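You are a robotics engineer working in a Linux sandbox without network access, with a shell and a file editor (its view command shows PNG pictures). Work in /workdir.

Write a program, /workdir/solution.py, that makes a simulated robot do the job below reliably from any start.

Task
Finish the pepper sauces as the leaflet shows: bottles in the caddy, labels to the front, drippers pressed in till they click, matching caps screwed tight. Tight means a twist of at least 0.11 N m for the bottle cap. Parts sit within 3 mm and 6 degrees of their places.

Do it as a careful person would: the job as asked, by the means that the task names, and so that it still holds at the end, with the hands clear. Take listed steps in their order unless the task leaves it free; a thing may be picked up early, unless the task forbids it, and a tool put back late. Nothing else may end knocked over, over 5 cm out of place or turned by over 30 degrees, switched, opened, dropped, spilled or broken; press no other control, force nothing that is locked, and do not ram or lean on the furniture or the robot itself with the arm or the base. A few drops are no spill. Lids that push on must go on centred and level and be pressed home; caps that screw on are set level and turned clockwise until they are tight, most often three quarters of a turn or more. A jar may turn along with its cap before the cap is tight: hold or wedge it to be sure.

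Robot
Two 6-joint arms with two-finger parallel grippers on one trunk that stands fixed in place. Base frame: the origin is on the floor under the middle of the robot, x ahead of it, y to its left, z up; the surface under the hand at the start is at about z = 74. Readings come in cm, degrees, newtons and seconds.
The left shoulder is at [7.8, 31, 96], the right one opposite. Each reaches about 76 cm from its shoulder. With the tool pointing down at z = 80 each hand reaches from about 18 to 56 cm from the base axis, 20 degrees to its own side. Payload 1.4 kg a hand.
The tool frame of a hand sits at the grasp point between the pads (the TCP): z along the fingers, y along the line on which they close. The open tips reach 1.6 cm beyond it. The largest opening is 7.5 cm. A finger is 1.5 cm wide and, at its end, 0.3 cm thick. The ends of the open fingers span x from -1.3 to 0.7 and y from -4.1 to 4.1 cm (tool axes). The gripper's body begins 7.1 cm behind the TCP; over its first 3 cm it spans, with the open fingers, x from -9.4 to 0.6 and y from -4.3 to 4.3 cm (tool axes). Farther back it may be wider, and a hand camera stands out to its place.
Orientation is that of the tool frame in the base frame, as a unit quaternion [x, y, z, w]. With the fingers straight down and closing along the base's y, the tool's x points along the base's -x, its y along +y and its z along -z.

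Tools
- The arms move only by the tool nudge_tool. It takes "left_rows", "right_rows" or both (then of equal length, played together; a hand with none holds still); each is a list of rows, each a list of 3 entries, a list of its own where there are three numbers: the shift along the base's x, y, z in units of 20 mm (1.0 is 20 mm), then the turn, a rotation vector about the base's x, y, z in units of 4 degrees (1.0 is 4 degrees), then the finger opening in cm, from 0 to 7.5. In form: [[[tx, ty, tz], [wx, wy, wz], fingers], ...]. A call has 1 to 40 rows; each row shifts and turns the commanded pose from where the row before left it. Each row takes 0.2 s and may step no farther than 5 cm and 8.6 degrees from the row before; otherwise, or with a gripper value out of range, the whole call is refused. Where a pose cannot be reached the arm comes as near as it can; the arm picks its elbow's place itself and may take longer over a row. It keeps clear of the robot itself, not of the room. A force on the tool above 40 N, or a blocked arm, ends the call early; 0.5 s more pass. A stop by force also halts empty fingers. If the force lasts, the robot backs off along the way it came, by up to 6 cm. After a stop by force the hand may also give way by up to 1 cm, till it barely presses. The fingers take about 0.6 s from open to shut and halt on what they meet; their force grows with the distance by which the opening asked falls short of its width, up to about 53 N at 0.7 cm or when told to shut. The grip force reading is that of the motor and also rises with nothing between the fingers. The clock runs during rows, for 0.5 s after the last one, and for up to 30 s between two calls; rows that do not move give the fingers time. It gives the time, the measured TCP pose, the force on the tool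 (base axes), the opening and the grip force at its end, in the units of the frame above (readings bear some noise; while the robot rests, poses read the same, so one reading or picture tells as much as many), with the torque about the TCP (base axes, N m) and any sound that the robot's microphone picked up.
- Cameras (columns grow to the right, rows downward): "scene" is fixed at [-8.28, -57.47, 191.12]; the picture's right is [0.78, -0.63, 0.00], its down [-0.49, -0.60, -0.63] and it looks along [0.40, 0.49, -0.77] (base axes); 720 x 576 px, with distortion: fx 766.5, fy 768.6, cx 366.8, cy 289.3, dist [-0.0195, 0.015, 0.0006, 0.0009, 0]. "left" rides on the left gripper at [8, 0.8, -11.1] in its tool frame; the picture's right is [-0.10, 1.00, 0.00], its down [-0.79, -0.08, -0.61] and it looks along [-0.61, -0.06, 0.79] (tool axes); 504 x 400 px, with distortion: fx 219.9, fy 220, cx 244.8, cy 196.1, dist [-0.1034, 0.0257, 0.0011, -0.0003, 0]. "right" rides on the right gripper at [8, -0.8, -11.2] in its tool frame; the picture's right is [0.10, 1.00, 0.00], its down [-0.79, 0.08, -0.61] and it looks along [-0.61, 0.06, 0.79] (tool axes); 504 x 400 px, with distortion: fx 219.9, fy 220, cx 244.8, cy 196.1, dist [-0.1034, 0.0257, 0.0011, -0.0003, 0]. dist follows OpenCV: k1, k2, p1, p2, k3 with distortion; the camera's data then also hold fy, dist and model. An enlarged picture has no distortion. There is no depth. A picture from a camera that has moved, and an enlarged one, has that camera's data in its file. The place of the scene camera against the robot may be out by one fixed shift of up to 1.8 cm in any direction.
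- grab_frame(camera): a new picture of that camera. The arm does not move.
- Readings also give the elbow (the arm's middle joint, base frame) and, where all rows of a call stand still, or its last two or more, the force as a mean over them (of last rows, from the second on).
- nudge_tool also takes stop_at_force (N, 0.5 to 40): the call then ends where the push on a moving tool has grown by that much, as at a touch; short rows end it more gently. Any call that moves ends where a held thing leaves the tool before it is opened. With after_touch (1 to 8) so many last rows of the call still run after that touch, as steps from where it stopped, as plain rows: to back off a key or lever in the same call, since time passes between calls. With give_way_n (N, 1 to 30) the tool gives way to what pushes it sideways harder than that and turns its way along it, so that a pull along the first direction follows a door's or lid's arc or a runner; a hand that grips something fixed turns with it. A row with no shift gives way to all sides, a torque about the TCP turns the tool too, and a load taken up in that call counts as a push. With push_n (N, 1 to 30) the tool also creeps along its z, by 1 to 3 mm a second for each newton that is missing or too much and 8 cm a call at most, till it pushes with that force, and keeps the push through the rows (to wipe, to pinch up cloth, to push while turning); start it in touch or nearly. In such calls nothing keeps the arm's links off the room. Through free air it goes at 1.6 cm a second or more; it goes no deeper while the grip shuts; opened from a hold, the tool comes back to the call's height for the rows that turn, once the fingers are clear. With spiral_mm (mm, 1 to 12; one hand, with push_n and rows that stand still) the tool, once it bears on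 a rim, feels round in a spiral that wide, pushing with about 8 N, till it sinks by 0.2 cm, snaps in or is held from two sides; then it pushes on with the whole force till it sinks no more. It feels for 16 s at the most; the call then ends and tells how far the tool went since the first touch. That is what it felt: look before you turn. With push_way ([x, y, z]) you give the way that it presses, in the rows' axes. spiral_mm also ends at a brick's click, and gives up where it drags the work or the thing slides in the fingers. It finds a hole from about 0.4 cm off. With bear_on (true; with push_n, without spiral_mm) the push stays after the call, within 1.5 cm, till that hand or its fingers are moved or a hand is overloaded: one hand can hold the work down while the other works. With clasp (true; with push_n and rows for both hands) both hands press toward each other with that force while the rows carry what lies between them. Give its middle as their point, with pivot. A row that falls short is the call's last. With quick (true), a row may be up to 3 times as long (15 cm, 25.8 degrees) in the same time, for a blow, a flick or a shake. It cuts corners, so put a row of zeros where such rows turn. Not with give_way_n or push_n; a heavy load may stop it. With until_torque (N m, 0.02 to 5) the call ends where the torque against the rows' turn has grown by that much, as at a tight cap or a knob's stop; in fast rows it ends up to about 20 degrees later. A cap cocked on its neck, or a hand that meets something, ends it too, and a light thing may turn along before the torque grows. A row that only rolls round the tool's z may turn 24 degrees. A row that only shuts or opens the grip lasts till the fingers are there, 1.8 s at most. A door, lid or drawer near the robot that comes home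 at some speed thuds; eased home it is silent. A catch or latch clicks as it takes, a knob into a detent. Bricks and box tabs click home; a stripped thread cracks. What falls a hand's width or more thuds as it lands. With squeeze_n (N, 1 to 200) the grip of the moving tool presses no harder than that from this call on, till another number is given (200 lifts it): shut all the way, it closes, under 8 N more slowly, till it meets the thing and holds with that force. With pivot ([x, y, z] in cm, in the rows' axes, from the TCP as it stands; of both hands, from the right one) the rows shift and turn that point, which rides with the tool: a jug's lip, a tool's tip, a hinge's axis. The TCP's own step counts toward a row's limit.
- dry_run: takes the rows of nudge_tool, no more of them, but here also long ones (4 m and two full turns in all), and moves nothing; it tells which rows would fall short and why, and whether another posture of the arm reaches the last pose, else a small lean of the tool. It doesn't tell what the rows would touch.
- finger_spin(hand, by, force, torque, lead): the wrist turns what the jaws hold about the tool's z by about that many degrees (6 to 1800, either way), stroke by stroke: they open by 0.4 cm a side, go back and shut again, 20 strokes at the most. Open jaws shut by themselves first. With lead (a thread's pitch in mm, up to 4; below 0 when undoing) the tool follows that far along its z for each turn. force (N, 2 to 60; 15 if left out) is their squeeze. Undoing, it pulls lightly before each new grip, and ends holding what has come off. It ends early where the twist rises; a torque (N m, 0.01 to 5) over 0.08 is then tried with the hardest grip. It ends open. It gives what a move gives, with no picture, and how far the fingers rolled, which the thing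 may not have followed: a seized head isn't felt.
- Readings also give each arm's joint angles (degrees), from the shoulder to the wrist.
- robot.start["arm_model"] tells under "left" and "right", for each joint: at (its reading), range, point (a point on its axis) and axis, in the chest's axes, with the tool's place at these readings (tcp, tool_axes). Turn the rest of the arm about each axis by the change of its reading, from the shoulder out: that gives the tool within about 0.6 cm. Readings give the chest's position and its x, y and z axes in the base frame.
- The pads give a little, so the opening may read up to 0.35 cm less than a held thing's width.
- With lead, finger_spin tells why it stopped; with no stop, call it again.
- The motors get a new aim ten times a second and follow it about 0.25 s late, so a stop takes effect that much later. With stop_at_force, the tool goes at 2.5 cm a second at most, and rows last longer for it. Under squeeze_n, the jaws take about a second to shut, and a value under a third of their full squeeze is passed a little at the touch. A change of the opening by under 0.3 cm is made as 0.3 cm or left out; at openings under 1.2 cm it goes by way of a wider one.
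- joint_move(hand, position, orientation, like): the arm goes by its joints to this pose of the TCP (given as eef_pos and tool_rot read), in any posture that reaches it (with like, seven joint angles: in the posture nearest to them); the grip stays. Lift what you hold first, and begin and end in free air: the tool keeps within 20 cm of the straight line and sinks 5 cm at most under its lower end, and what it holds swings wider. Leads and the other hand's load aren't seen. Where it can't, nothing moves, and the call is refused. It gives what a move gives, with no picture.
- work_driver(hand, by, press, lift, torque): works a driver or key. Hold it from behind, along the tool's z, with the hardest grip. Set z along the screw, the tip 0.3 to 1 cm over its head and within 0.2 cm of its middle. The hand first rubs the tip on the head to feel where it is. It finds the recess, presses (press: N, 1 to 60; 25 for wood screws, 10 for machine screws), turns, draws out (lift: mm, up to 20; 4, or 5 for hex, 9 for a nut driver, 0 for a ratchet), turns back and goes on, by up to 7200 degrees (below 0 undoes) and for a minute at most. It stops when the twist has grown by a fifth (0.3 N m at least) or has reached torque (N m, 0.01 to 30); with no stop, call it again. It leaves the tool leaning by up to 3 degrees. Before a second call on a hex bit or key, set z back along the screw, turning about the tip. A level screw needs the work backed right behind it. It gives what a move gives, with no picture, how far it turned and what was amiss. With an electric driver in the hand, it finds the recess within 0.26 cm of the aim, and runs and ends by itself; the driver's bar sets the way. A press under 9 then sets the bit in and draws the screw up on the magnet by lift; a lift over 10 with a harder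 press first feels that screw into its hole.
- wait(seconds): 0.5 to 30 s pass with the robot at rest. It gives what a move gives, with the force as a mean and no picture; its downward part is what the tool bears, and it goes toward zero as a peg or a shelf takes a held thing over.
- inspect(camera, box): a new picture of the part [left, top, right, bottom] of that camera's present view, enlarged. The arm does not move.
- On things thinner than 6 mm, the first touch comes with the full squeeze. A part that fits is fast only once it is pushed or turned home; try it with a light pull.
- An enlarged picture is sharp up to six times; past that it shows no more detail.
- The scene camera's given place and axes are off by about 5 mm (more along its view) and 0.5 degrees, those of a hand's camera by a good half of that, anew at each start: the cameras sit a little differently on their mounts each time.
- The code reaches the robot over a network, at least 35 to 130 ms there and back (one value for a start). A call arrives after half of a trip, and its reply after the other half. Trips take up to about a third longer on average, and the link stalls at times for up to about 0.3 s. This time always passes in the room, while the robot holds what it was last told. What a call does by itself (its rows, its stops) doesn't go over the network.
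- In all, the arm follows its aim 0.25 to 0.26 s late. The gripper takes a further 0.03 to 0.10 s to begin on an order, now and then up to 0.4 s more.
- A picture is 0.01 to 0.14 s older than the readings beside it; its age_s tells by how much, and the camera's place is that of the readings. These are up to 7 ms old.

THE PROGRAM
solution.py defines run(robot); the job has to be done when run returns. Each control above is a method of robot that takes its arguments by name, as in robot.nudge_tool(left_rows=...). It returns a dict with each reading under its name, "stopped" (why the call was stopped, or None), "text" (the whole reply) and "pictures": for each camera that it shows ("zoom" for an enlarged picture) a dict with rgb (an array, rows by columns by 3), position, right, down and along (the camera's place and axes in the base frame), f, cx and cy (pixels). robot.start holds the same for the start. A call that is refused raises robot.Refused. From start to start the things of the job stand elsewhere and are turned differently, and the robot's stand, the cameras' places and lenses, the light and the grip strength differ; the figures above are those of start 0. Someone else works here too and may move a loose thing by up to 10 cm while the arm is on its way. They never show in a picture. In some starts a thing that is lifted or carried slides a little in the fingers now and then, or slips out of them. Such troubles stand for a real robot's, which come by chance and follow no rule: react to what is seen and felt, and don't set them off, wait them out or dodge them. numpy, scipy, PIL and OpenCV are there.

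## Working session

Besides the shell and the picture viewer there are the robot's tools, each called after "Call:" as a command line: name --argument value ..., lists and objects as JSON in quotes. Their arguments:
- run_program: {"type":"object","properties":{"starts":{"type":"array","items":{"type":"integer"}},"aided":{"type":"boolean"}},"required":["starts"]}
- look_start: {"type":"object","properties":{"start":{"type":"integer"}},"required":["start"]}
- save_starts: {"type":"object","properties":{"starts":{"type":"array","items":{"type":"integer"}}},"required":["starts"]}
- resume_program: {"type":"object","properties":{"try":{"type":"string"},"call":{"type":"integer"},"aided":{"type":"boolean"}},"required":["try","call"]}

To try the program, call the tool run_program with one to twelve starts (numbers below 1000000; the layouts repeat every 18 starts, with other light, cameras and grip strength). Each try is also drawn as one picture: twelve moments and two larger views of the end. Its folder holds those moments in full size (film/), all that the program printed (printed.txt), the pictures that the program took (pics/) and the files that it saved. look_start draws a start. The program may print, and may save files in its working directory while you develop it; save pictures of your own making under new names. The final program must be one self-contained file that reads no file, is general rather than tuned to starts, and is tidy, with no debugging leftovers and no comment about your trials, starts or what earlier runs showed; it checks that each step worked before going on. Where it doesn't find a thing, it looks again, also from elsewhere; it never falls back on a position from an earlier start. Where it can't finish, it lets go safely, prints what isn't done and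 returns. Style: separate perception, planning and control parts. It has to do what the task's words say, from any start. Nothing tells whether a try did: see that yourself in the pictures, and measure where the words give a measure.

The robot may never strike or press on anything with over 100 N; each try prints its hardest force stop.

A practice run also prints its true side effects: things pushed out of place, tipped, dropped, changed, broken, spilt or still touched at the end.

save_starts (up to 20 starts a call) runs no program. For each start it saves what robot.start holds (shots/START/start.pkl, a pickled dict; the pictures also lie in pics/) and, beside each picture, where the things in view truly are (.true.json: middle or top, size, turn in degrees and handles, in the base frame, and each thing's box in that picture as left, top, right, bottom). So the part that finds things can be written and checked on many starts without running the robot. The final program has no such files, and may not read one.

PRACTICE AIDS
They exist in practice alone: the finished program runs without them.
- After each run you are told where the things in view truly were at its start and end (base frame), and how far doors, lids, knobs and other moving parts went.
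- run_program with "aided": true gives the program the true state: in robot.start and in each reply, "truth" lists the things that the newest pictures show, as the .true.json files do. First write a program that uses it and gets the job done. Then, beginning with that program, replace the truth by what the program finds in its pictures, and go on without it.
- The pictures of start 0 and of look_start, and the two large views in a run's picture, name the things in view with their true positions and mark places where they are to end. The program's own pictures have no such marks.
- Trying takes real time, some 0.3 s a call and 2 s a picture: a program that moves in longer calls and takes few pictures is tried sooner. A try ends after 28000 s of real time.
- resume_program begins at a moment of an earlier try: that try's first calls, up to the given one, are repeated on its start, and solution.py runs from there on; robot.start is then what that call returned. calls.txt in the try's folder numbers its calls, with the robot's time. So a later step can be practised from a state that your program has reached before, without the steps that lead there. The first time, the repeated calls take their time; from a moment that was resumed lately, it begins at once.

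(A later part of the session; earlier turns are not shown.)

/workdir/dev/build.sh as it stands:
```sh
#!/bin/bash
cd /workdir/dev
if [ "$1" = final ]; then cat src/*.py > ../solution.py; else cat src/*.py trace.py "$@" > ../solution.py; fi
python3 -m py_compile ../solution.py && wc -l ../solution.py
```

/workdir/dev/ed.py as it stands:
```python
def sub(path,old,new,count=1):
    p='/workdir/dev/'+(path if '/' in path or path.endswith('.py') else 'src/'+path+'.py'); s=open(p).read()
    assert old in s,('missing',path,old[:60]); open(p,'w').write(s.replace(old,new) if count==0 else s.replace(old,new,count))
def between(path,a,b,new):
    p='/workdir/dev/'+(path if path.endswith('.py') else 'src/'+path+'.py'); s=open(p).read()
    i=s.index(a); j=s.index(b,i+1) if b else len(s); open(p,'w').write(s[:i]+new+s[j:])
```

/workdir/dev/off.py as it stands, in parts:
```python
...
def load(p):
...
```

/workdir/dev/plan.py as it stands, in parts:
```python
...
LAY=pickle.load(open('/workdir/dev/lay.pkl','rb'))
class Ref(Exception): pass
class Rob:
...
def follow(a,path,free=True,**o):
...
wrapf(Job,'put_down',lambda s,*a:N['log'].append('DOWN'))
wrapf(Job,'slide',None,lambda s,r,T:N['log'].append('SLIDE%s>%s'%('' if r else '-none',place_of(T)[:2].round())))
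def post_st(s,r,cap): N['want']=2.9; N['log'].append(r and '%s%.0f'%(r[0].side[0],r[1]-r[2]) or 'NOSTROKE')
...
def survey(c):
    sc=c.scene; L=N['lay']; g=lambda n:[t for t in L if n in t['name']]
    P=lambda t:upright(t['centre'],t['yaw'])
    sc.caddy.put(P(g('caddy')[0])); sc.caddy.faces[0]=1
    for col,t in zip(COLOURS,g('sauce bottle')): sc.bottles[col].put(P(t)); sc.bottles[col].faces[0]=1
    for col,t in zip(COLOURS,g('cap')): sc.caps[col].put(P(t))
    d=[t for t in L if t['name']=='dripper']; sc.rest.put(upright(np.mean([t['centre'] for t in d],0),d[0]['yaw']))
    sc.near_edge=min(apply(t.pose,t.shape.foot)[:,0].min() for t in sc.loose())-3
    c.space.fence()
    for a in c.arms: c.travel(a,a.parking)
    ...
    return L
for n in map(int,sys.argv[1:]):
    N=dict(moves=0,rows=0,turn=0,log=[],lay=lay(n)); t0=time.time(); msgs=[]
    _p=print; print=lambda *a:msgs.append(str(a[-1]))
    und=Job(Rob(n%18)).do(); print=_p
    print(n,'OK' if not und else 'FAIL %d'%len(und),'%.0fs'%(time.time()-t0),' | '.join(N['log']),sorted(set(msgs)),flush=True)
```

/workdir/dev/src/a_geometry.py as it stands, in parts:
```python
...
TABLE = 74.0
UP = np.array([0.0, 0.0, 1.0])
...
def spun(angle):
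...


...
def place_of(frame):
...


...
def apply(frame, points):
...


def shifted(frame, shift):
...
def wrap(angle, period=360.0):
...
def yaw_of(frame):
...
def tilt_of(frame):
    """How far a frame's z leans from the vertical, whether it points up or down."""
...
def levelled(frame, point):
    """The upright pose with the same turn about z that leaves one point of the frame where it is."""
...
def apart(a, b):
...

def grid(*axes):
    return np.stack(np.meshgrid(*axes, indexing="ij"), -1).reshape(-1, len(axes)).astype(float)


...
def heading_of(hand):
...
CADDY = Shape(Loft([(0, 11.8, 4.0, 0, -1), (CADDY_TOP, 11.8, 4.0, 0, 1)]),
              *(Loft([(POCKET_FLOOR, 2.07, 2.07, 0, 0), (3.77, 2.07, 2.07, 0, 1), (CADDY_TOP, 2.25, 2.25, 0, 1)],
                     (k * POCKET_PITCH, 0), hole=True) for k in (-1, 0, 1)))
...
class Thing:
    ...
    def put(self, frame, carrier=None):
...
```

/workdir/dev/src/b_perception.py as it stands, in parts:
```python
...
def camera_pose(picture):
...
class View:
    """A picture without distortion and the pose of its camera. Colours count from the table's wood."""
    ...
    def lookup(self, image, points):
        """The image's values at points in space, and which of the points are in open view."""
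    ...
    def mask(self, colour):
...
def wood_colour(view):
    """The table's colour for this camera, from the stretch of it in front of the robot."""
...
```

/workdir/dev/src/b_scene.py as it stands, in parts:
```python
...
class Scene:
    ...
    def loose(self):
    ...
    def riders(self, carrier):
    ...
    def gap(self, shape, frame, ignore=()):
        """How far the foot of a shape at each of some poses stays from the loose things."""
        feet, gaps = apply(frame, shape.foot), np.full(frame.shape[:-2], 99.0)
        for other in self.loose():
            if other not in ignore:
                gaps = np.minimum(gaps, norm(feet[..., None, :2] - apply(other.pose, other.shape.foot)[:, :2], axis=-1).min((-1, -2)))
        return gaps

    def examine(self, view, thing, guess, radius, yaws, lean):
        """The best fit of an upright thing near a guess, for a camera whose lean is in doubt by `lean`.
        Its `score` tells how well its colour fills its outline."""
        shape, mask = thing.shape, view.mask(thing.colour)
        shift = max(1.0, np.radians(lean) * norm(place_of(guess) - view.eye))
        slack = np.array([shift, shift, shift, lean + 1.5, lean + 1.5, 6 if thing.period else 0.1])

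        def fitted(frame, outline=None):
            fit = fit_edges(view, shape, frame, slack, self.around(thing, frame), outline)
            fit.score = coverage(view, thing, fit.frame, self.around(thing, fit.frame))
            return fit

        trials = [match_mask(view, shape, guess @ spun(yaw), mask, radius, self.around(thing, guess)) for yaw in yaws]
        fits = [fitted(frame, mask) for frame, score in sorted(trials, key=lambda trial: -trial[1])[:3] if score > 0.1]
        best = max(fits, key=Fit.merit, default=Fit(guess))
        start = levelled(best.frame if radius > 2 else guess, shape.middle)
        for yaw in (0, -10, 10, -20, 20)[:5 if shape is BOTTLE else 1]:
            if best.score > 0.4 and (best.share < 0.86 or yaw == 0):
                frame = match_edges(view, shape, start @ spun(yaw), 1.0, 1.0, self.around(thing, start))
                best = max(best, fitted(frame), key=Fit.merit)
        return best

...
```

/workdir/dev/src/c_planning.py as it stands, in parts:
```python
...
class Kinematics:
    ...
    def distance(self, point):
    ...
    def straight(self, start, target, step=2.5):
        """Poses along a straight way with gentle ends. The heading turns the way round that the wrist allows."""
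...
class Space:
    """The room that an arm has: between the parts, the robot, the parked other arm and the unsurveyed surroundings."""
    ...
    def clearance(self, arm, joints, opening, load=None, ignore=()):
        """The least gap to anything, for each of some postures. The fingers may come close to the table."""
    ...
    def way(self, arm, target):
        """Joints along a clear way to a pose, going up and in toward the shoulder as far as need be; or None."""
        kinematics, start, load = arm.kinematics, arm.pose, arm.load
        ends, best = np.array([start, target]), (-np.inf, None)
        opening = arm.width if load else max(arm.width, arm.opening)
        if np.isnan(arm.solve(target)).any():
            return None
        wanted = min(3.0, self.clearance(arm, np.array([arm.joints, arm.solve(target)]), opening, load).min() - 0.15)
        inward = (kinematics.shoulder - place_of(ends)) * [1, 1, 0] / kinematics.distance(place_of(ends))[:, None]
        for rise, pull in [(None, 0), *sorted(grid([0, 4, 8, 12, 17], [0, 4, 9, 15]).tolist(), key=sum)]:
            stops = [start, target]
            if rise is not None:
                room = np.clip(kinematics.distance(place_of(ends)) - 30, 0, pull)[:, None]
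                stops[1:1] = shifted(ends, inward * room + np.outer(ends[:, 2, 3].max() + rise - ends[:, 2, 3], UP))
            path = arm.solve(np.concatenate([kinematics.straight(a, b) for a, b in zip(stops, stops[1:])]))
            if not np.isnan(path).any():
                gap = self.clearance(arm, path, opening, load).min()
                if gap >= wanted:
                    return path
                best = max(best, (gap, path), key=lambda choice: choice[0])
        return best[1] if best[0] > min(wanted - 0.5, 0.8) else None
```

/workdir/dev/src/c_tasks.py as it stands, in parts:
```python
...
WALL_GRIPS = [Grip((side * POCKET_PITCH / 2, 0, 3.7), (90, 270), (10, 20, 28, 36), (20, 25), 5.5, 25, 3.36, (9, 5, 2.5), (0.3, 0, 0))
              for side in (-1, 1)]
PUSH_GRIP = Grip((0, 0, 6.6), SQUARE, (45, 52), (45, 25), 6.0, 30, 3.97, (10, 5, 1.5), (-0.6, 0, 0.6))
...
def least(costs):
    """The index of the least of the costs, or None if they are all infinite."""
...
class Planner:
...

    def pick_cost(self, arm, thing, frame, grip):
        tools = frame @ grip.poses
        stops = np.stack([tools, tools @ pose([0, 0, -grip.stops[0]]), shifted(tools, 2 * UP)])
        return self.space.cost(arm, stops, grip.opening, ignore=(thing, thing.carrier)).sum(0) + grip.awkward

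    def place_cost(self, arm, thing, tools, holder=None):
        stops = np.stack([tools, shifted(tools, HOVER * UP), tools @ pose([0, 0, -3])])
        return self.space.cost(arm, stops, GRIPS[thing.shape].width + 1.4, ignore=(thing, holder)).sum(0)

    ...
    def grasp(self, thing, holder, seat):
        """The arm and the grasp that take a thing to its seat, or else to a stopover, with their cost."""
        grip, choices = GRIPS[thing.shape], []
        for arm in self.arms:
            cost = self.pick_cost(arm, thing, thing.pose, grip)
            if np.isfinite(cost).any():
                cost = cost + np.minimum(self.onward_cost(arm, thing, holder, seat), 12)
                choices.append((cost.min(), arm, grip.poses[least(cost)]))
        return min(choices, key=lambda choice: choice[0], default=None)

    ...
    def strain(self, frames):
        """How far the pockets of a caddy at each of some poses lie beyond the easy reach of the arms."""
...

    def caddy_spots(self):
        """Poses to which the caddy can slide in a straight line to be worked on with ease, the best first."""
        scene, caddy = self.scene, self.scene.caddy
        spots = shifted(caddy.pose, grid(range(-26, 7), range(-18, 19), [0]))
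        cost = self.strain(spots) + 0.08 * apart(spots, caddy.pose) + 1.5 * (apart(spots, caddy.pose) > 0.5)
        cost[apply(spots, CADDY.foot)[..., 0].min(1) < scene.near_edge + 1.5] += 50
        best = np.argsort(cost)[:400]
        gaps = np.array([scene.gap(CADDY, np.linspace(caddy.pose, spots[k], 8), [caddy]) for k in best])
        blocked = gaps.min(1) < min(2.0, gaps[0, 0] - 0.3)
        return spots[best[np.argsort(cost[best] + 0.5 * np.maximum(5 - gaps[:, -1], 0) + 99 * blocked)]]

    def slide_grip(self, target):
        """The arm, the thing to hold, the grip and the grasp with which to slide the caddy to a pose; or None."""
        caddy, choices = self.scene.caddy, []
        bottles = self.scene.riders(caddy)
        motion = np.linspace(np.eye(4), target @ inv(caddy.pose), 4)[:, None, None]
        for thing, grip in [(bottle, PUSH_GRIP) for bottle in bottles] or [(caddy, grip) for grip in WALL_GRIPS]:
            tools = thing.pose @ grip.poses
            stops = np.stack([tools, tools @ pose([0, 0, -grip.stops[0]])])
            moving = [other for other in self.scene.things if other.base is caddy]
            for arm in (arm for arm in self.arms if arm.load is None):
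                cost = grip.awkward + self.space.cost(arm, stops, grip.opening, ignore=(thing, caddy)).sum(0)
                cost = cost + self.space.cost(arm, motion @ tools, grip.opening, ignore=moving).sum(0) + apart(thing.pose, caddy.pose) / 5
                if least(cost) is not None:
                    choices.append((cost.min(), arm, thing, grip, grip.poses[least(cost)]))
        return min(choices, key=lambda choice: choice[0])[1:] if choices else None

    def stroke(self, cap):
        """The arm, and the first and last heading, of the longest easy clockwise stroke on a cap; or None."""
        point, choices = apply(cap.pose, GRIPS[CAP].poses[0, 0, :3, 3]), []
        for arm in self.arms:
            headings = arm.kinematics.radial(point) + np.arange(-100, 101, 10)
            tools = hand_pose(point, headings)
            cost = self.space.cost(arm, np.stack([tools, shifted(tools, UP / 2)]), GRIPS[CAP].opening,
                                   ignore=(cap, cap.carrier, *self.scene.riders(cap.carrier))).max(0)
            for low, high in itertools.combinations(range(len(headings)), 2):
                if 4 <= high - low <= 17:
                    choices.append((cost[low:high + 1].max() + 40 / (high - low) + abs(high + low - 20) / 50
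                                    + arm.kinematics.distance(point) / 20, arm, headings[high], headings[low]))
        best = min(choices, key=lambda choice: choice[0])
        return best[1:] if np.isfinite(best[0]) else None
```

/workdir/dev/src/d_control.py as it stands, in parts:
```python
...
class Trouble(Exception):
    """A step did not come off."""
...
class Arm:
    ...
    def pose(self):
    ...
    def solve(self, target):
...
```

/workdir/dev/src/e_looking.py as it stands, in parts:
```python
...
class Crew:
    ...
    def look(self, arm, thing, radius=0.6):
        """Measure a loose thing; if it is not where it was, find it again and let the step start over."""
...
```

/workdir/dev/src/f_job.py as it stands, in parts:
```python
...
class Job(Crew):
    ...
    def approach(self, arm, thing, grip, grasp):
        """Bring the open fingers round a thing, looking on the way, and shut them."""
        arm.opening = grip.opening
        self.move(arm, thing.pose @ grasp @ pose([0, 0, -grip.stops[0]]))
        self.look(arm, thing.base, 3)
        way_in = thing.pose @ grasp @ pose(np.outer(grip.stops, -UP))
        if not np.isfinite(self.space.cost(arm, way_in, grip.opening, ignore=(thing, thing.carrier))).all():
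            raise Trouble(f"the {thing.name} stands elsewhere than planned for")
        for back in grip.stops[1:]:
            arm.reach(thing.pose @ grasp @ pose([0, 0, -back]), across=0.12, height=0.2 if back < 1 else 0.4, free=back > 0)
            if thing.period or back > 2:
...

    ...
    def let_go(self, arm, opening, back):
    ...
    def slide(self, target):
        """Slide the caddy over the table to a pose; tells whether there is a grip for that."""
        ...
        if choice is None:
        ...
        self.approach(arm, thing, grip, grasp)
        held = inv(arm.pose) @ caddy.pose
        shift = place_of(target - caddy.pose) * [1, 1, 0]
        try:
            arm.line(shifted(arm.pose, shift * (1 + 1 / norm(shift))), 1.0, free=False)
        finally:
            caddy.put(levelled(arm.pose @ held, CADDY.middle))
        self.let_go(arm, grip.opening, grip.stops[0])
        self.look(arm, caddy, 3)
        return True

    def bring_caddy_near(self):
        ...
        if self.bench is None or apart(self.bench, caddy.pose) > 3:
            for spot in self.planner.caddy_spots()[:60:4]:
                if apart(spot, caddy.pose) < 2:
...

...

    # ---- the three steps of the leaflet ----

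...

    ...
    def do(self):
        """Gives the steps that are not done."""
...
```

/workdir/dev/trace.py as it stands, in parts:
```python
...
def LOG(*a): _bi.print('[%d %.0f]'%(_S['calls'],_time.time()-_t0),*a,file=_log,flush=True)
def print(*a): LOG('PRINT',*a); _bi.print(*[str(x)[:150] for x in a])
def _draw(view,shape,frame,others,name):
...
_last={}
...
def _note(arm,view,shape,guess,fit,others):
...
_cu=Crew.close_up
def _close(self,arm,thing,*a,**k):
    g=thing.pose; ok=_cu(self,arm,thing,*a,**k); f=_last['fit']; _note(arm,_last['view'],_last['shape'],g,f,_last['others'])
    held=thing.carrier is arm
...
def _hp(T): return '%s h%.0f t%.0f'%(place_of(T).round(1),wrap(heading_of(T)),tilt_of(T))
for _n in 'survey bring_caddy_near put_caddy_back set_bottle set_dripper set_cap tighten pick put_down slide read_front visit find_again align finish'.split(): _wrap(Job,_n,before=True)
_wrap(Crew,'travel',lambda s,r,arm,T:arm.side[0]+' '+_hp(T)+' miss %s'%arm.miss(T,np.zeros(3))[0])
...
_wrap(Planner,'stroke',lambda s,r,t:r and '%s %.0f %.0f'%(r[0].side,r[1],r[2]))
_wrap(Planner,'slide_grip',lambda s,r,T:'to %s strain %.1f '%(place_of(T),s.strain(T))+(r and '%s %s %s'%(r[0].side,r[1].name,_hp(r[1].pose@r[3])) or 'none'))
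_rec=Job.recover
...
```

View /tmp/lay0.png

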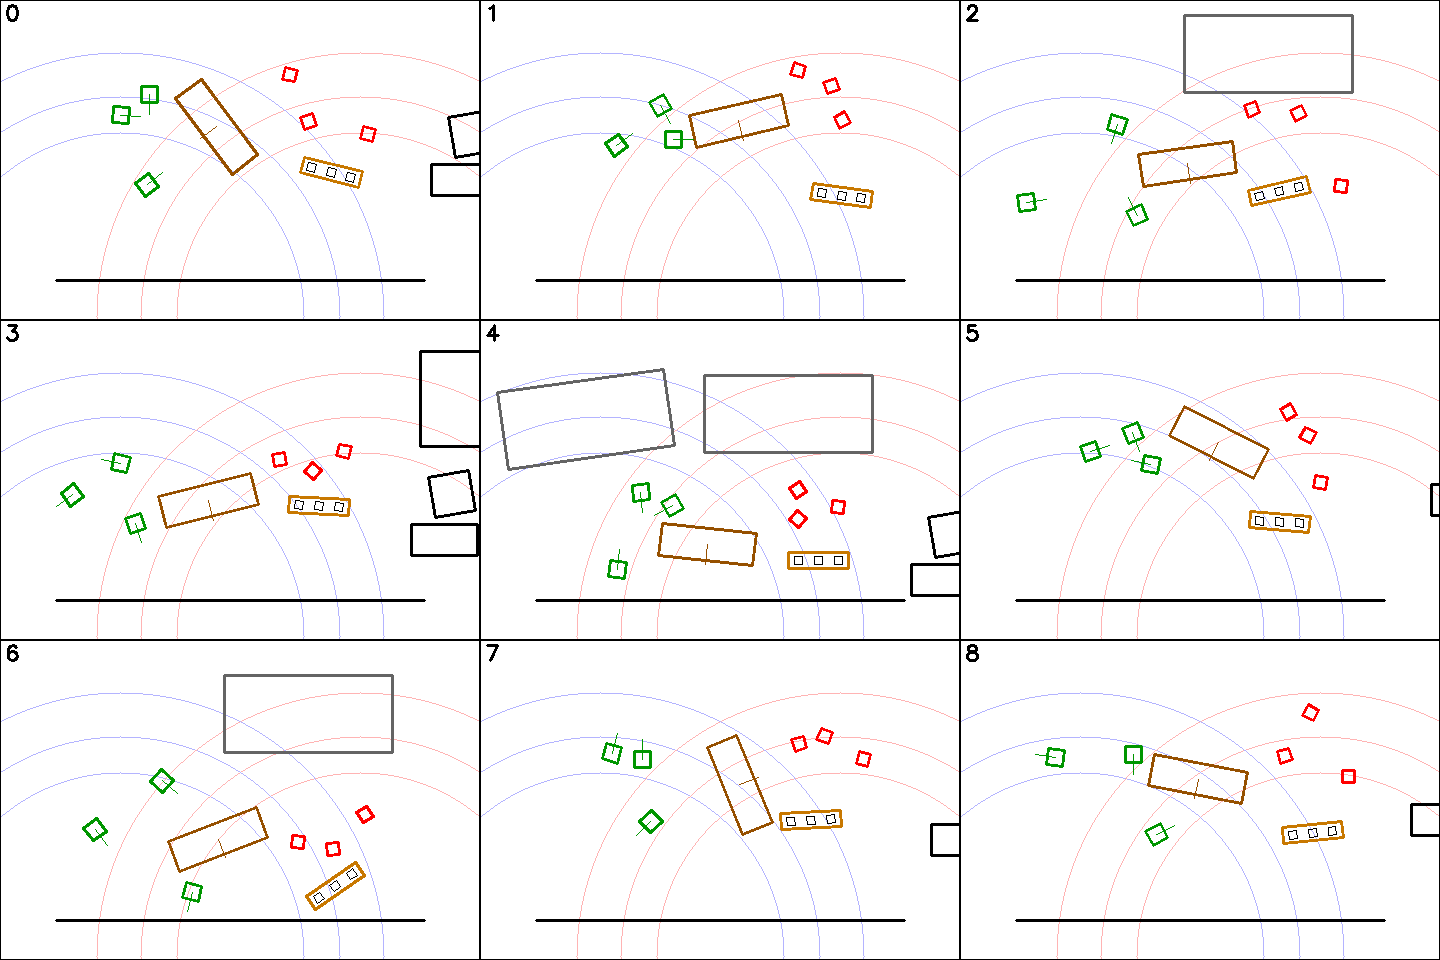

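View /tmp/lay1.png

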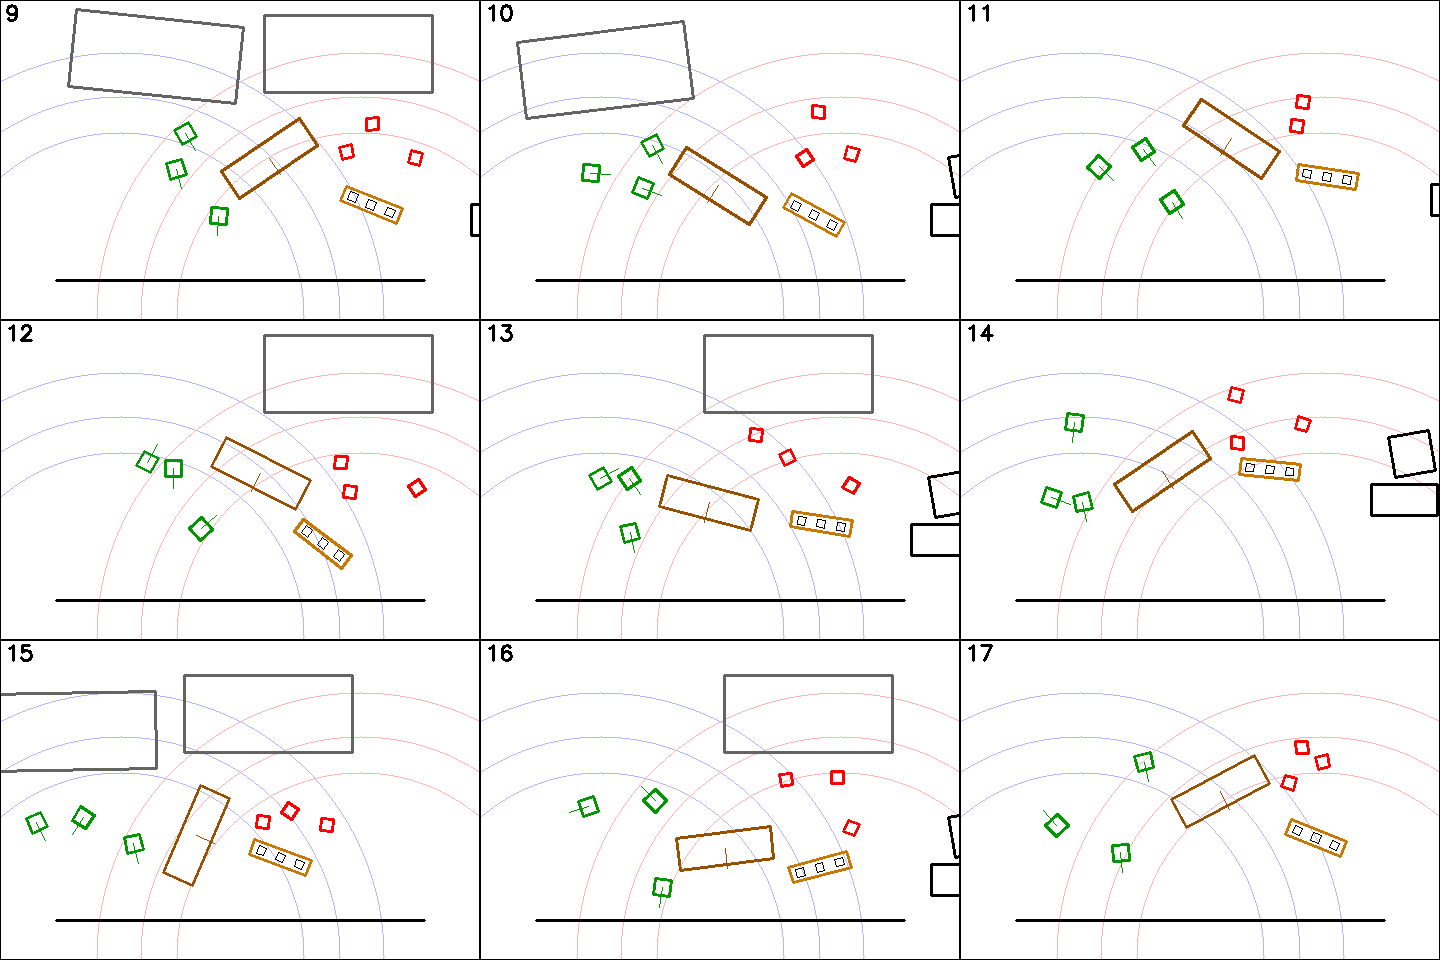

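```bash
cd /workdir/dev; cat > /tmp/z.py <<'E'
exec(open('/workdir/dev/off.py').read())
LAY=pickle.load(open('/workdir/dev/lay.pkl','rb')); E={}
for n in range(18):
    st=pickle.load(open('/workdir/shots/%d/start.pkl'%n,'rb')); p=st['pictures']['scene']
    v=View(p,camera_pose(p)); v=View(p,camera_pose(p),wood_colour(v))
    wood=v.mask('wood')&(v.tint[...,2]>-0.6)
    xs=np.arange(10,45,0.5); fr=np.array([v.lookup(wood,grid([x],range(-15,40),[TABLE]))[0].mean() for x in xs])
    e=xs[np.argmax(fr>0.3)]; E[n]=e
    near=min(t['centre'][0] for t in LAY[n] if any(w in t['name'] for w in('bottle','dripper','caddy')))
    print(n,e,near,end=' | ')
pickle.dump(E,open('/workdir/dev/edge.pkl','wb'))
E
python3 /tmp/z.py
```

```text
0 29.0 38.8 | 1 28.5 35.4 | 2 19.0 31.2 | 3 24.5 34.1 | 4 20.5 22.7 | 5 29.5 34.2 | 6 20.0 20.6 | 7 27.0 39.6 | 8 31.0 36.2 | 9 20.5 31.0 | 10 18.0 28.7 | 11 27.0 34.5 | 12 19.5 26.1 | 13 20.5 31.8 | 14 25.0 39.4 | 15 26.5 28.9 | 16 18.5 23.2 | 17 24.5 31.8 | 
```

```bash
cd /workdir/dev; cat > /tmp/e.py <<'E'
exec(open('/workdir/dev/ed.py').read())
sub('a_geometry','''def grid(*axes):''','''def glide(start, end, shares):
    """Poses at some shares of the way from one upright pose to another."""
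    shares = np.asarray(shares, float)
    return shifted(start @ spun(shares * wrap(yaw_of(end) - yaw_of(start))), np.multiply.outer(shares, place_of(end - start)))


def grid(*axes):''')
between('b_scene','''        """How far the foot of a shape''','''    def examine''','''        """How far a shape at each of some upright poses stays from the loose things."""
        points = np.vstack([apply(other.pose, other.shape.cloud) for other in self.loose() if other not in ignore])
        out = np.abs(apply(inv(frame), points)[..., :2]) - shape.foot[:, :2].max(0)
        return norm(np.maximum(out, 0), axis=-1).min(-1)

''')
between('c_tasks','''    def caddy_spots''','''    def stroke''','''    def caddy_spots(self):
        """Poses to which the caddy can slide with nothing in its way, to be worked on with ease; the best first."""
        scene, caddy = self.scene, self.scene.caddy
        moves = grid(np.arange(-27, 10, 1.5), np.arange(-21, 22, 1.5), range(-75, 76, 15))
        spots = shifted(caddy.pose @ spun(moves[:, 2]), moves * [1, 1, 0])
        cost = self.strain(spots) + np.abs(moves) @ [0.06, 0.06, 0.03] + 1.5 * moves.any(1)
        cost += 0.5 * np.maximum(5 - scene.gap(CADDY, spots, [caddy]), 0)
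        cost += 10 * moves.any(1) * np.maximum(scene.near_edge + 1.5 - apply(spots, CADDY.foot)[..., 0].min(1), 0)
        return (spot for spot in spots[np.argsort(cost)] if self.can_slide(spot))

    def can_slide(self, target):
        caddy = self.scene.caddy
        gaps = self.scene.gap(CADDY, glide(caddy.pose, target, np.linspace(0, 1, 16)), [caddy])
        return gaps.min() > min(2.0, gaps[0] - 0.3)

    def slide_grip(self, target):
        """The arm, the thing to hold, the grip and the grasp with which to slide the caddy to a pose; or None."""
        caddy, choices = self.scene.caddy, []
        moving = [other for other in self.scene.things if other.base is caddy]
        motion = (glide(caddy.pose, target, np.linspace(0, 1, 4)) @ inv(caddy.pose))[:, None, None]
        for thing, grip in [(bottle, PUSH_GRIP) for bottle in self.scene.riders(caddy)] or [(caddy, grip) for grip in WALL_GRIPS]:
            tools = thing.pose @ grip.poses
            stops = np.stack([tools, tools @ pose([0, 0, -grip.stops[0]])])
            for arm in (arm for arm in self.arms if arm.load is None):
                cost = grip.awkward + self.space.cost(arm, stops, grip.opening, ignore=(thing, caddy)).sum(0)
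                cost = cost + self.space.cost(arm, motion @ tools, grip.opening, ignore=moving).sum(0) + apart(thing.pose, caddy.pose) / 5
                if least(cost) is not None:
                    choices.append((cost.min(), arm, thing, grip, grip.poses[least(cost)]))
        return min(choices, key=lambda choice: choice[0])[1:] if choices else None

''')
between('f_job','''        held = inv(arm.pose) @ caddy.pose''','''        self.let_go(arm, grip.opening, grip.stops[0])
        self.look(arm, caddy, 3)''','''        held = inv(arm.pose) @ caddy.pose
        target = shifted(target, (caddy.pose - target)[2, 3] * UP)
        length = max(apart(target, caddy.pose), abs(wrap(yaw_of(target) - yaw_of(caddy.pose))) / 5)
        path = arm.solve(glide(caddy.pose, target, np.arange(0.7, length + 1, 0.7) / length) @ inv(held))
        try:
            arm.follow(path[:np.isnan(np.r_[path[:, 0], np.nan]).argmax()], free=False)
        finally:
            caddy.put(levelled(arm.pose @ held, CADDY.middle))
''')
between('f_job','''            for spot in self.planner.caddy_spots()''','''    # ---- the three steps''','''            for spot in itertools.islice(self.planner.caddy_spots(), 0, 120, 3):
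                if self.stands_at(spot, 1, 5):
                    break
                self.home = caddy.pose if self.home is None else self.home
                if self.slide(spot):
                    break
            self.bench = caddy.pose

    def stands_at(self, frame, distance, angle):
        caddy = self.scene.caddy
        return apart(frame, caddy.pose) < distance and abs(wrap(yaw_of(frame) - yaw_of(caddy.pose))) < angle

    def put_caddy_back(self):
        if self.home is not None:
            for _ in range(4):
                if not self.stands_at(self.home, 3, 15):
                    any(self.planner.can_slide(stop) and self.slide(stop)
                        for stop in glide(self.scene.caddy.pose, self.home, (1, 0.85, 0.7, 0.5)))
            if not self.stands_at(self.home, 4.5, 25):
                raise Trouble("the caddy is not back in its place")

''')
sub('plan.py',"sc.near_edge=min(apply(t.pose,t.shape.foot)[:,0].min() for t in sc.loose())-3","sc.near_edge=min(min(apply(t.pose,t.shape.foot)[:,0].min() for t in sc.loose())-1,EDGE[n%18]+1.5)")
sub('plan.py',"class Ref","EDGE=pickle.load(open('/workdir/dev/edge.pkl','rb'))\nLAY[11].append(dict(name='bottle cap',centre=[45,-32,75.7],yaw=0))\nclass Ref")
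sub('plan.py',"'SLIDE%s>%s'%('' if r else '-none',place_of(T)[:2].round())","'SLIDE>%.0f,%.0f,%.0f s%.1f'%(*place_of(T)[:2],yaw_of(T),s.planner.strain(T)) if r else '-'")
sub('plan.py',"und=Job(Rob(n%18)).do(); print=_p","""try: und=Job(Rob(n%18)).do()
    except Exception as e: und=[1]; msgs.append(repr(e))
    print=_p""")
sub('plan.py',"' | '.join(N['log'])","'|'.join(k if c==1 else '%s*%d'%(k,c) for k,c in((k,len(list(g))) for k,g in itertools.groupby(N['log'])))")
E
python3 /tmp/e.py; ./build.sh; cat > pl.sh <<'E'
#!/bin/bash
cd /workdir/dev; A=("$@"); H=$(( (${#A[@]}+1)/2 ))
(OMP_NUM_THREADS=1 python3 plan.py ${A[@]:0:$H} > /tmp/p0.txt 2>&1 & OMP_NUM_THREADS=1 python3 plan.py ${A[@]:$H} > /tmp/p1.txt 2>&1; wait); cat /tmp/p0.txt /tmp/p1.txt
E
chmod +x pl.sh; ./pl.sh $(seq 0 17) | cut -c1-400
```

```text
1924 ../solution.py
0 OK 9s Lc t20 w-29 r55|SLIDE>38,-0,-83 s4.7|Lrb t15 w50 r33|Lyb t25 w-5 r50|Lgb t25 w9 r56|Rd t12|Rd t0*2|Rgc t20 w-85 r46|l170|Ryc t10 w-86 r50|r170|Rrc t40 w-27 r63|r170|Rrb t52 w67 r39|SLIDE>53,6,-143 s55.9 []
1 OK 9s Rc t20 w-18 r56|SLIDE>37,-5,-92 s1.2|Lyb t15 w41 r43|Lrb t15 w23 r48|Lgb t25 w-45 r55|Rd t0*3|Rrc t10 w29 r49|r170|Rgc t30 w-43 r58|l170|Ryc t40 w-28 r62|r170|Lgb t52 w-52 r40|SLIDE>55,-5,-77 s42.2 []
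2 OK 9s Rc t20 w-36 r53|SLIDE>35,-1,-37 s1.1|Lrb t15 w55 r29|Lyb t15 w-17 r31|Lgb t7 w-96 r49|Rd t0*3|Rgc t10 w-84 r33|l170|Rrc t30 w-10 r51|r170|Ryc t30 w-11 r54|r170|Ryb t52 w10 r40|SLIDE>44,3,-82 s15.7 []
3 OK 10s Lc t20 w43 r38|SLIDE>35,2,-76 s3.9|Lrb t15 w-64 r28|Lyb t7 w-72 r37|Lgb t7 w-102 r43|Rd t0*3|Rrc t10 w-102 r43|r170|Rgc t30 w-2 r46|l170|Ryc t0 w90 r49|l170|Rrb t52 w67 r38|SLIDE>40,8,-76 s11.4 []
4 OK 11s Lc t10 w47 r38|SLIDE>27,2,-81 s0.0|Lyb t7 w96 r17|Rrb t15 w-23 r53|Lgb t25 w-69 r37|Rd t0*3|Rrc t10 w-47 r31|r170|Rgc t10 w-95 r32|l170|Ryc t30 w-13 r38|l170|Rrb t52 w56 r33|SLIDE>29,3,-96 s3.0 []
5 OK 10s Rc t20 w-52 r52|SLIDE>41,-5,-72 s3.4|Lyb t15 w21 r46|Rrb t45 w-56 r60|Lgb t25 w-54 r52|Rd t0*3|Rgc t10 w-98 r38|l170|Rrc t10 w-76 r50|r170|Ryc t30 w-8 r57|r170|Lyb t52 w66 r49|SLIDE>54,-5,-117 s55.4 []
6 OK 10s Lc t20 w58 r35|SLIDE>35,-0,-54 s0.0|Lrb t25 w-54 r24|Lyb t7 w-64 r32|Lgb t45 w-28 r45|Rd t0*3|Ryc t10 w81 r28|r170|Rrc t20 w26 r33|r70|Rgc t30 w6 r35|l170|Rrb t52 w2 r40|SLIDE>35,6,-69 s6.1 []
7 FAIL 1 11s Lc t20 w-25 r54|SLIDE>41,-5,-53 s8.1|Rrb t25 w-12 r58|Lgb t15 w13 r50|Lyb t25 w77 r51|Rd t0*3|Rgc t10 w-97 r50|l170|Ryc t20 w-8 r54|r170|Rrc t30 w-11 r55|r170|Ryb t52 w-1 r42|SLIDE>49,-5,22 s48.0 ['the right arm has no clear way']
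8 OK 11s Rc t20 w-42 r51|SLIDE>43,-8,-71 s5.9|Rrb t15 w-25 r51|Lyb t15 w-15 r50|DOWN|Ryb t15 w6 r54|Lgb t15 w16 r52|Rd t0*3|Rgc t10 w-79 r45|r170|Ryc t10 w8 r51|r170|Rrc t30 w-1 r61|r170|Lyb t52 w69 r53|SLIDE>50,0,-101 s33.2 []
9 OK 9s Rc t20 w9 r46|SLIDE>35,-10,-131 s0.7|Lrb t15 w41 r35|Lgb t15 w37 r39|Lyb t25 w-41 r49|Rd t0*3|Ryc t10 w6 r41|r170|Rgc t10 w-86 r42|r170|Rrc t30 w5 r48|r170|Lgb t52 w3 r48|SLIDE>45,-7,-56 s18.2 []
10 OK 9s Lc t20 w5 r44|SLIDE>31,-4,-122 s0.0|Lrb t15 w-4 r34|Lyb t15 w-7 r36|Lgb t15 w-45 r45|Rd t0*3|Ryc t10 w-68 r40|r170|Rgc t10 w-102 r41|l170|Rrc t30 w-8 r51|r170|Lgb t45 w12 r39|SLIDE>39,0,-122 s10.5 []
11 OK 8s Rc t20 w-62 r53|SLIDE>38,-9,-94 s3.4|Rrb t15 w70 r47|Lyb t15 w-36 r38|Lgb t15 w-34 r45|Rd t0|Rd t6|Rd t0|Rrc t10 w-12 r39|r170|Rgc t10 w-11 r48|r170|Ryc t30 w-9 r54|r170|Lyb t45 w49 r50|SLIDE>50,-8,-124 s44.6 []
12 OK 10s Lc t20 w10 r53|SLIDE>41,-5,-72 s3.1|Rrb t15 w-15 r48|Lgb t15 w-72 r44|Lyb t15 w70 r44|Rd t0*3|Ryc t10 w-8 r36|r170|Rgc t10 w-4 r40|l170|Rrc t10 w81 r44|r170|Lyb t52 w69 r49|SLIDE>47,-5,-117 s31.8 []
13 OK 10s Lc t10 w20 r42|SLIDE>29,-0,-90 s0.0|Lrb t15 w-60 r27|Lyb t7 w30 r39|Lgb t15 w-44 r40|Rd t0*3|Rgc t10 w-28 r38|l170|Rrc t10 w-97 r47|r170|Ryc t30 w-26 r54|r170|Lgb t52 w-43 r31|SLIDE>39,3,-105 s9.3 []
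14 OK 9s Lc t20 w58 r43|SLIDE>34,-1,-86 s1.3|Lrb t15 w-77 r33|Lyb t15 w-33 r35|Lgb t15 w-8 r53|Rd t0*3|Ryc t10 w-40 r53|r170|Rgc t20 w-68 r53|l170|Rrc t40 w-4 r64|r170|Lgb t52 w-46 r35|SLIDE>47,9,-56 s34.5 []
15 OK 10s Lgb t15 w-70 r28|Lrb t15 w-47 r36|Lyb t15 w-7 r39|Ld t0*3|Rgc t20 w-95 r34|l170|Lrc t20 w-31 r56|l170|Lyc t10 w-16 r49|l170 []
16 OK 11s Lrb t15 w-56 r23|Lyb t15 w15 r38|DOWN|Lyb t15 w98 r29|Lgb t7 w-116 r41|Rd t0*3|Rrc t10 w-93 r32|r170|Rgc t30 w-1 r45|l170|Ryc t30 w-11 r46|r170 []
17 OK 8s Lc t20 w67 r51|SLIDE>37,-2,-62 s0.4|Lrb t15 w-63 r28|Lyb t7 w33 r33|Lgb t25 w-59 r51|Rd t0*3|Ryc t10 w-103 r44|r170|Rrc t10 w-91 r49|r170|Rgc t30 w-4 r52|l170|Lgb t52 w-18 r36|SLIDE>47,-5,-62 s22.7 []
```

```bash
cd /workdir/dev; sed -i 's/@ \[0.06, 0.06, 0.03\]/@ [0.06, 0.06, 0.055]/' src/c_tasks.py; cat > /tmp/dbg.py <<'E'
s=open('/workdir/dev/plan.py').read()
s=s.replace("for n in map(int,sys.argv[1:]):","""
_w=Space.way
def way(sp,arm,T):
    r=_w(sp,arm,T)
    if r is None and not N.get('said'):
        N['said']=1
        sys.stdout.write('NOWAY %s from %s h%.0f t%.0f j %s to %s cl %s\\n'%(arm.side,place_of(arm.pose),heading_of(arm.pose),tilt_of(arm.pose),arm.joints,place_of(T),sp.clearance(arm,np.array([arm.joints,arm.solve(T)]),arm.width,arm.load)))
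        sys.stdout.write('solve %s\\n'%arm.solve(arm.pose))
        p=arm.solve(arm.kinematics.straight(arm.pose,T)); sys.stdout.write(str(np.isnan(p[:,0]))+'\\n')
        if not np.isnan(p).any(): sys.stdout.write(str(sp.clearance(arm,p,arm.width,arm.load))+'\\n')
    return r
Space.way=way
for n in map(int,sys.argv[1:]):""")
exec(s)
E
python3 /tmp/dbg.py 7 | cut -c1-400
```

```text
NOWAY right from [49.51 -5.66 81.49] h-245 t52 j [  17.32   68.44   42.65   79.26   38.74 -103.17] to [ 27. -30. 102.] cl [0.93 9.95]
solve [  17.32   68.44   42.66   79.26   38.74 -103.17]
[False False False False False False False False False False False False False False False False False False False False False False False False False]
[ 0.27 -0.46 -1.14 -0.79 -1.02 -0.74 -0.1   1.02  2.31  3.71  5.18  6.77  8.49 10.28 10.6   9.17  8.23  7.76  7.66  7.82  8.14  8.54  8.99  9.46  9.95]
7 FAIL 1 12s Lc t20 w-25 r54|SLIDE>41,-5,-53 s8.1|Rrb t25 w-12 r58|Lgb t15 w13 r50|Lyb t25 w77 r51|Rd t0*3|Rgc t10 w-97 r50|l170|Ryc t20 w-8 r54|r170|Rrc t30 w-11 r55|r170|Ryb t52 w-1 r42|SLIDE>49,-5,22 s48.0 ['the right arm has no clear way']
```

```bash
cd /workdir/dev; cat > /tmp/e.py <<'E'
exec(open('/workdir/dev/ed.py').read())
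between('c_planning','''        for rise, pull in [(None, 0)''','''            path = arm.solve(np.concatenate''','''        detours = sorted(grid([0, 4, 8, 12, 17], [0, 4, 9, 15], [40, 11, 5]).tolist(), key=lambda d: d[0] + d[1] - d[2])
        for rise, pull, climb in [(None, 0, 0), *detours]:
            stops = [start, target]
            if rise is not None:
                room = np.clip(kinematics.distance(place_of(ends)) - 30, 0, pull)[:, None]
                lift = np.minimum(ends[:, 2, 3].max() + rise - ends[:, 2, 3], climb)
                stops[1:1] = shifted(ends, inward * room + np.outer(lift, UP))
''')
sub('trace.py',"""def _close(self,arm,thing,*a,**k):
    g=thing.pose; ok=_cu(self,arm,thing,*a,**k); f=_last['fit']; _note(arm,_last['view'],_last['shape'],g,f,_last['others'])""","""for _n in ('track_held','track_standing'):
    def _mk(f):
        def g(*a): r=f(*a); _last['fit']=r; return r
        return g
    setattr(Scene,_n,_mk(getattr(Scene,_n)))
def _close(self,arm,thing,*a,**k):
    g=thing.pose; ok=_cu(self,arm,thing,*a,**k); f=_last['fit']; _note(arm,_last['view'],_last['shape'],g,f,_last['others'])""")
sub('trace.py',"'to %s strain %.1f '%(place_of(T),s.strain(T))","'to %s %.0f strain %.1f '%(place_of(T),yaw_of(T),s.strain(T))")
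sub('trace.py',"'survey bring_caddy_near put_caddy_back","'survey put_caddy_back")
sub('trace.py',"def print(*a): LOG('PRINT',*a); _bi.print(*[str(x)[:150] for x in a])","""_said=set()
def print(*a):
    LOG('PRINT',*a); t=' '.join(str(x) for x in a)[:110]
    if t not in _said and len(_said)<5: _said.add(t); _bi.print(t)""")
E
python3 /tmp/e.py; ./build.sh; ./pl.sh 7 9 2 18 19 20 21 22 23 25 26 29 | cut -c1-330
```

```text
1934 ../solution.py
7 FAIL 1 15s Lc t20 w-25 r54|SLIDE>41,-5,-53 s8.1|Rrb t25 w-12 r58|Lgb t15 w13 r50|Lyb t25 w77 r51|Rd t0*3|Rgc t10 w-97 r50|l170|Ryc t20 w-8 r54|r170|Rrc t30 w-11 r55|r170|Ryb t52 w-1 r42|SLIDE>49,-5,22 s48.0 ['the right arm has no clear way']
9 OK 9s Rc t20 w9 r46|SLIDE>35,-10,-131 s0.7|Lrb t15 w41 r35|Lgb t15 w37 r39|Lyb t25 w-41 r49|Rd t0*3|Ryc t10 w6 r41|r170|Rgc t10 w-86 r42|r170|Rrc t30 w5 r48|r170|Lgb t52 w3 r48|SLIDE>45,-7,-56 s18.2 []
2 OK 9s Lc t20 w39 r44|SLIDE>37,0,-52 s1.6|Rrb t25 w54 r52|Lyb t15 w-17 r31|Lgb t15 w-6 r49|Rd t0*3|Rgc t10 w-84 r33|l170|Rrc t30 w-10 r51|r170|Ryc t30 w-11 r54|r170|Ryb t52 w-6 r42|SLIDE>44,3,-82 s15.7 []
18 OK 9s Lc t20 w-29 r55|SLIDE>38,-0,-83 s4.7|Lyb t15 w-89 r33|Lrb t15 w23 r50|Lgb t25 w-53 r56|Rd t12|Rd t0*2|Rgc t20 w-85 r46|l170|Ryc t10 w-86 r50|r170|Rrc t40 w-27 r63|r170|Rrb t52 w67 r39|SLIDE>53,6,-143 s55.9 []
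19 OK 11s Rc t20 w-18 r56|SLIDE>37,-6,-92 s1.4|Lyb t15 w14 r43|Lrb t25 w-46 r48|Lgb t25 w-11 r55|DOWN|Lgb t15 w-96 r38|Rd t0*3|Rrc t10 w29 r49|r170|Rgc t30 w-43 r58|l170|Ryc t40 w-28 r62|r170|Lgb t52 w-50 r41|SLIDE>55,-5,-77 s42.2 []
20 OK 9s Rc t20 w-36 r53|SLIDE>35,-1,-37 s1.1|Lrb t15 w38 r29|Lyb t7 w-71 r31|Lgb t15 w-3 r49|Rd t0*3|Rgc t10 w-84 r33|l170|Rrc t30 w-10 r51|r170|Ryc t30 w-11 r54|r170|Ryb t52 w10 r40|SLIDE>44,3,-82 s15.7 []
21 OK 11s Lc t20 w43 r38|SLIDE>35,2,-76 s3.9|Lrb t15 w-50 r28|Lgb t15 w19 r37|Lyb t15 w76 r43|Rd t0*3|Rrc t10 w-102 r43|r170|Rgc t30 w-2 r46|l170|Ryc t0 w90 r49|l170|Rrb t52 w67 r38|SLIDE>40,8,-76 s11.4 []
22 OK 11s -|Lc t10 w47 r38|SLIDE>27,2,-81 s0.0|Lgb t7 w-44 r17|Lyb t15 w84 r37|Lrb t7 w91 r37|Rd t0*3|Rrc t10 w-47 r31|r170|Rgc t10 w-95 r32|l170|Ryc t30 w-13 r38|l170|Rrb t52 w56 r33|SLIDE>29,3,-96 s3.0 []
23 OK 10s Rc t20 w-52 r52|SLIDE>41,-5,-72 s3.4|Lyb t15 w-40 r46|Lgb t15 w73 r46|Lrb t45 w-34 r52|Rd t0*3|Rgc t10 w-98 r38|l170|Rrc t10 w-76 r50|r170|Ryc t30 w-8 r57|r170|Lyb t52 w66 r49|SLIDE>54,-5,-117 s55.4 []
25 FAIL 1 17s Lc t20 w-25 r54|SLIDE>41,-5,-53 s8.1|Lyb t15 w-81 r36|Lrb t25 w-35 r50|Lgb t15 w4 r51|DOWN|Lgb t15 w81 r33|Rd t0*3|Rgc t10 w-97 r50|l170|Ryc t20 w-8 r54|r170|Rrc t30 w-11 r55|r170|Ryb t52 w-1 r42|SLIDE>49,-5,22 s48.0 ['the right arm has no clear way']
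26 OK 14s Rc t20 w-42 r51|SLIDE>43,-8,-71 s5.9|Lgb t15 w-63 r36|Lyb t15 w17 r50|DOWN|Ryb t15 w6 r54|Lrb t15 w1 r52|DOWN|Rrb t15 w6 r54|Rd t0*3|Rgc t10 w-79 r45|r170|Ryc t10 w8 r51|r170|Rrc t30 w-1 r61|r170|Lyb t52 w69 r53|SLIDE>50,0,-101 s33.2 []
29 FAIL 1 10s Rc t20 w-62 r53|SLIDE>37,-9,-94 s2.9|Rgb t15 w40 r47|Lrb t35 w13 r38|Lyb t15 w28 r45|Rd t0|Rd t6|Rd t0|Rrc t10 w-12 r39|r170|Rgc t10 w-26 r48|r170|Ryc t30 w-9 r54|r170|Lyb t45 w50 r49*6 ['the yellow bottle stands elsewhere than planned for']
```

```bash
cd /workdir/dev; cat > /tmp/e.py <<'E'
exec(open('/workdir/dev/ed.py').read())
between('c_tasks','''    def pick_cost(self''','''    def place_cost''','''    def approach_cost(self, arm, thing, grip, tools):
        """What it costs to bring the open fingers in to each of some grasps."""
        stops = np.stack([tools @ pose([0, 0, -back]) for back in {0, *grip.stops}])
        costs = self.space.cost(arm, stops, grip.opening, ignore=(thing, thing.carrier))
        return costs.max(0) + costs.mean(0)

    def pick_cost(self, arm, thing, grip):
        tools = thing.pose @ grip.poses
        lifted = self.space.cost(arm, shifted(tools, 2 * UP), grip.opening, ignore=(thing, thing.carrier))
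        return self.approach_cost(arm, thing, grip, tools) + lifted + grip.awkward

''')
sub('c_tasks','self.pick_cost(arm, thing, thing.pose, grip)','self.pick_cost(arm, thing, grip)')
sub('c_tasks','''                    stops = np.stack([tools, tools @ pose([0, 0, -grip.stops[0]])])
                    onward.append(ahead.ravel()[index] + self.space.cost(other, stops, grip.opening, ignore=(thing,)).sum(0))''','''                    onward.append(ahead.ravel()[index] + self.approach_cost(other, thing, grip, tools))''')
sub('c_tasks','''            stops = np.stack([tools, tools @ pose([0, 0, -grip.stops[0]])])
            for arm in (arm''','''            for arm in (arm''')
sub('c_tasks','''grip.awkward + self.space.cost(arm, stops, grip.opening, ignore=(thing, caddy)).sum(0)
                cost = cost + self.space.cost(arm, motion @ tools, grip.opening, ignore=moving).sum(0) + apart(thing.pose, caddy.pose) / 5''','''grip.awkward + self.approach_cost(arm, thing, grip, tools) + apart(thing.pose, caddy.pose) / 5
                cost = cost + self.space.cost(arm, motion @ tools, grip.opening, ignore=moving).sum(0)''')
sub('f_job','''        way_in = thing.pose @ grasp @ pose(np.outer(grip.stops, -UP))
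        if not np.isfinite(self.space.cost(arm, way_in, grip.opening, ignore=(thing, thing.carrier))).all():''','''        if np.isinf(self.planner.approach_cost(arm, thing, grip, thing.pose @ grasp)):''')
E
python3 /tmp/e.py; cat > /tmp/dbg.py <<'E'
s=open('/workdir/dev/plan.py').read()
s=s.replace("for n in map(int,sys.argv[1:]):","""
_w=Space.way
def way(sp,arm,T):
    r=_w(sp,arm,T)
    if r is None and not N.get('said'):
        N['said']=1
        for d in ([0,0,5],[0,0,10],[-3,-3,5],[-6,-6,5]):
            p=arm.solve(arm.kinematics.straight(arm.pose,shifted(arm.pose,d))); sys.stdout.write('%s %s\\n'%(d,p[-1]))
            if not np.isnan(p).any():
                sys.stdout.write(str(sp.clearance(arm,p,arm.width,arm.load))+' '); b=sp.bounds; sp.bounds=[]; sys.stdout.write(str(sp.clearance(arm,p,arm.width,arm.load))+'\\n'); sp.bounds=b
                p=arm.solve(arm.kinematics.straight(shifted(arm.pose,d),T)); sys.stdout.write(str(p[:,0].round())+'\\n')
                if not np.isnan(p).any(): sys.stdout.write(str(sp.clearance(arm,p,arm.width,arm.load).round(1))+'\\n')
    return r
Space.way=way
for n in map(int,sys.argv[1:]):""")
exec(s)
E
python3 /tmp/dbg.py 7 | cut -c1-300
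```

```text
[0, 0, 5] [nan nan nan nan nan nan]
[0, 0, 10] [nan nan nan nan nan nan]
[-3, -3, 5] [  14.89   53.95   59.24   80.1    39.24 -106.95]
[ 0.28 -0.97 -0.59 -0.33] [ 0.28 -0.97 -0.59 -0.33]
[15. 14. 14. 14. 14. 14. 14. 14. 14. 14. 14. 14. 14. 14. 13. 12. 11. 10.  9.  7.  6.  4.  3.  2. -0.]
[-0.6 -0.5 -0.2  0.5  1.2  2.1  3.1  4.   5.   6.4  8.   9.6 11.1 11.4  9.8  8.8  8.1  7.9  7.9  8.1  8.4  8.7  9.1  9.5  9.9]
[-6, -6, 5] [  12.04   45.55   74.77   76.29   39.97 -111.26]
[ 0.14 -1.2  -1.19 -0.09  0.8   1.12] [ 0.14 -1.2  -1.19 -0.09  0.8   1.12]
[12. 12. 11. 11. 11. 11. 11. 11. 11. 11. 11. 12. 12. 12. 11. 11. 10.  9.  8.  7.  5.  4.  3.  1. -0.]
[ 1.2  1.5  2.   2.4  3.   3.6  4.4  5.4  6.7  8.2  9.8 11.5 11.5 10.1  8.8  7.9  7.4  7.3  7.5  7.8  8.2  8.6  9.1  9.5  9.9]
7 FAIL 1 16s Lc t20 w-25 r54|SLIDE>41,-5,-53 s8.1|Rrb t25 w-12 r58|Lgb t15 w13 r50|Lyb t25 w77 r51|Rd t0*3|Rgc t10 w-97 r50|l170|Ryc t20 w-8 r54|r170|Rrc t30 w-11 r55|r170|Ryb t52 w-1 r42|SLIDE>49,-5,22 s48.0 ['the right arm has no clear way']
```

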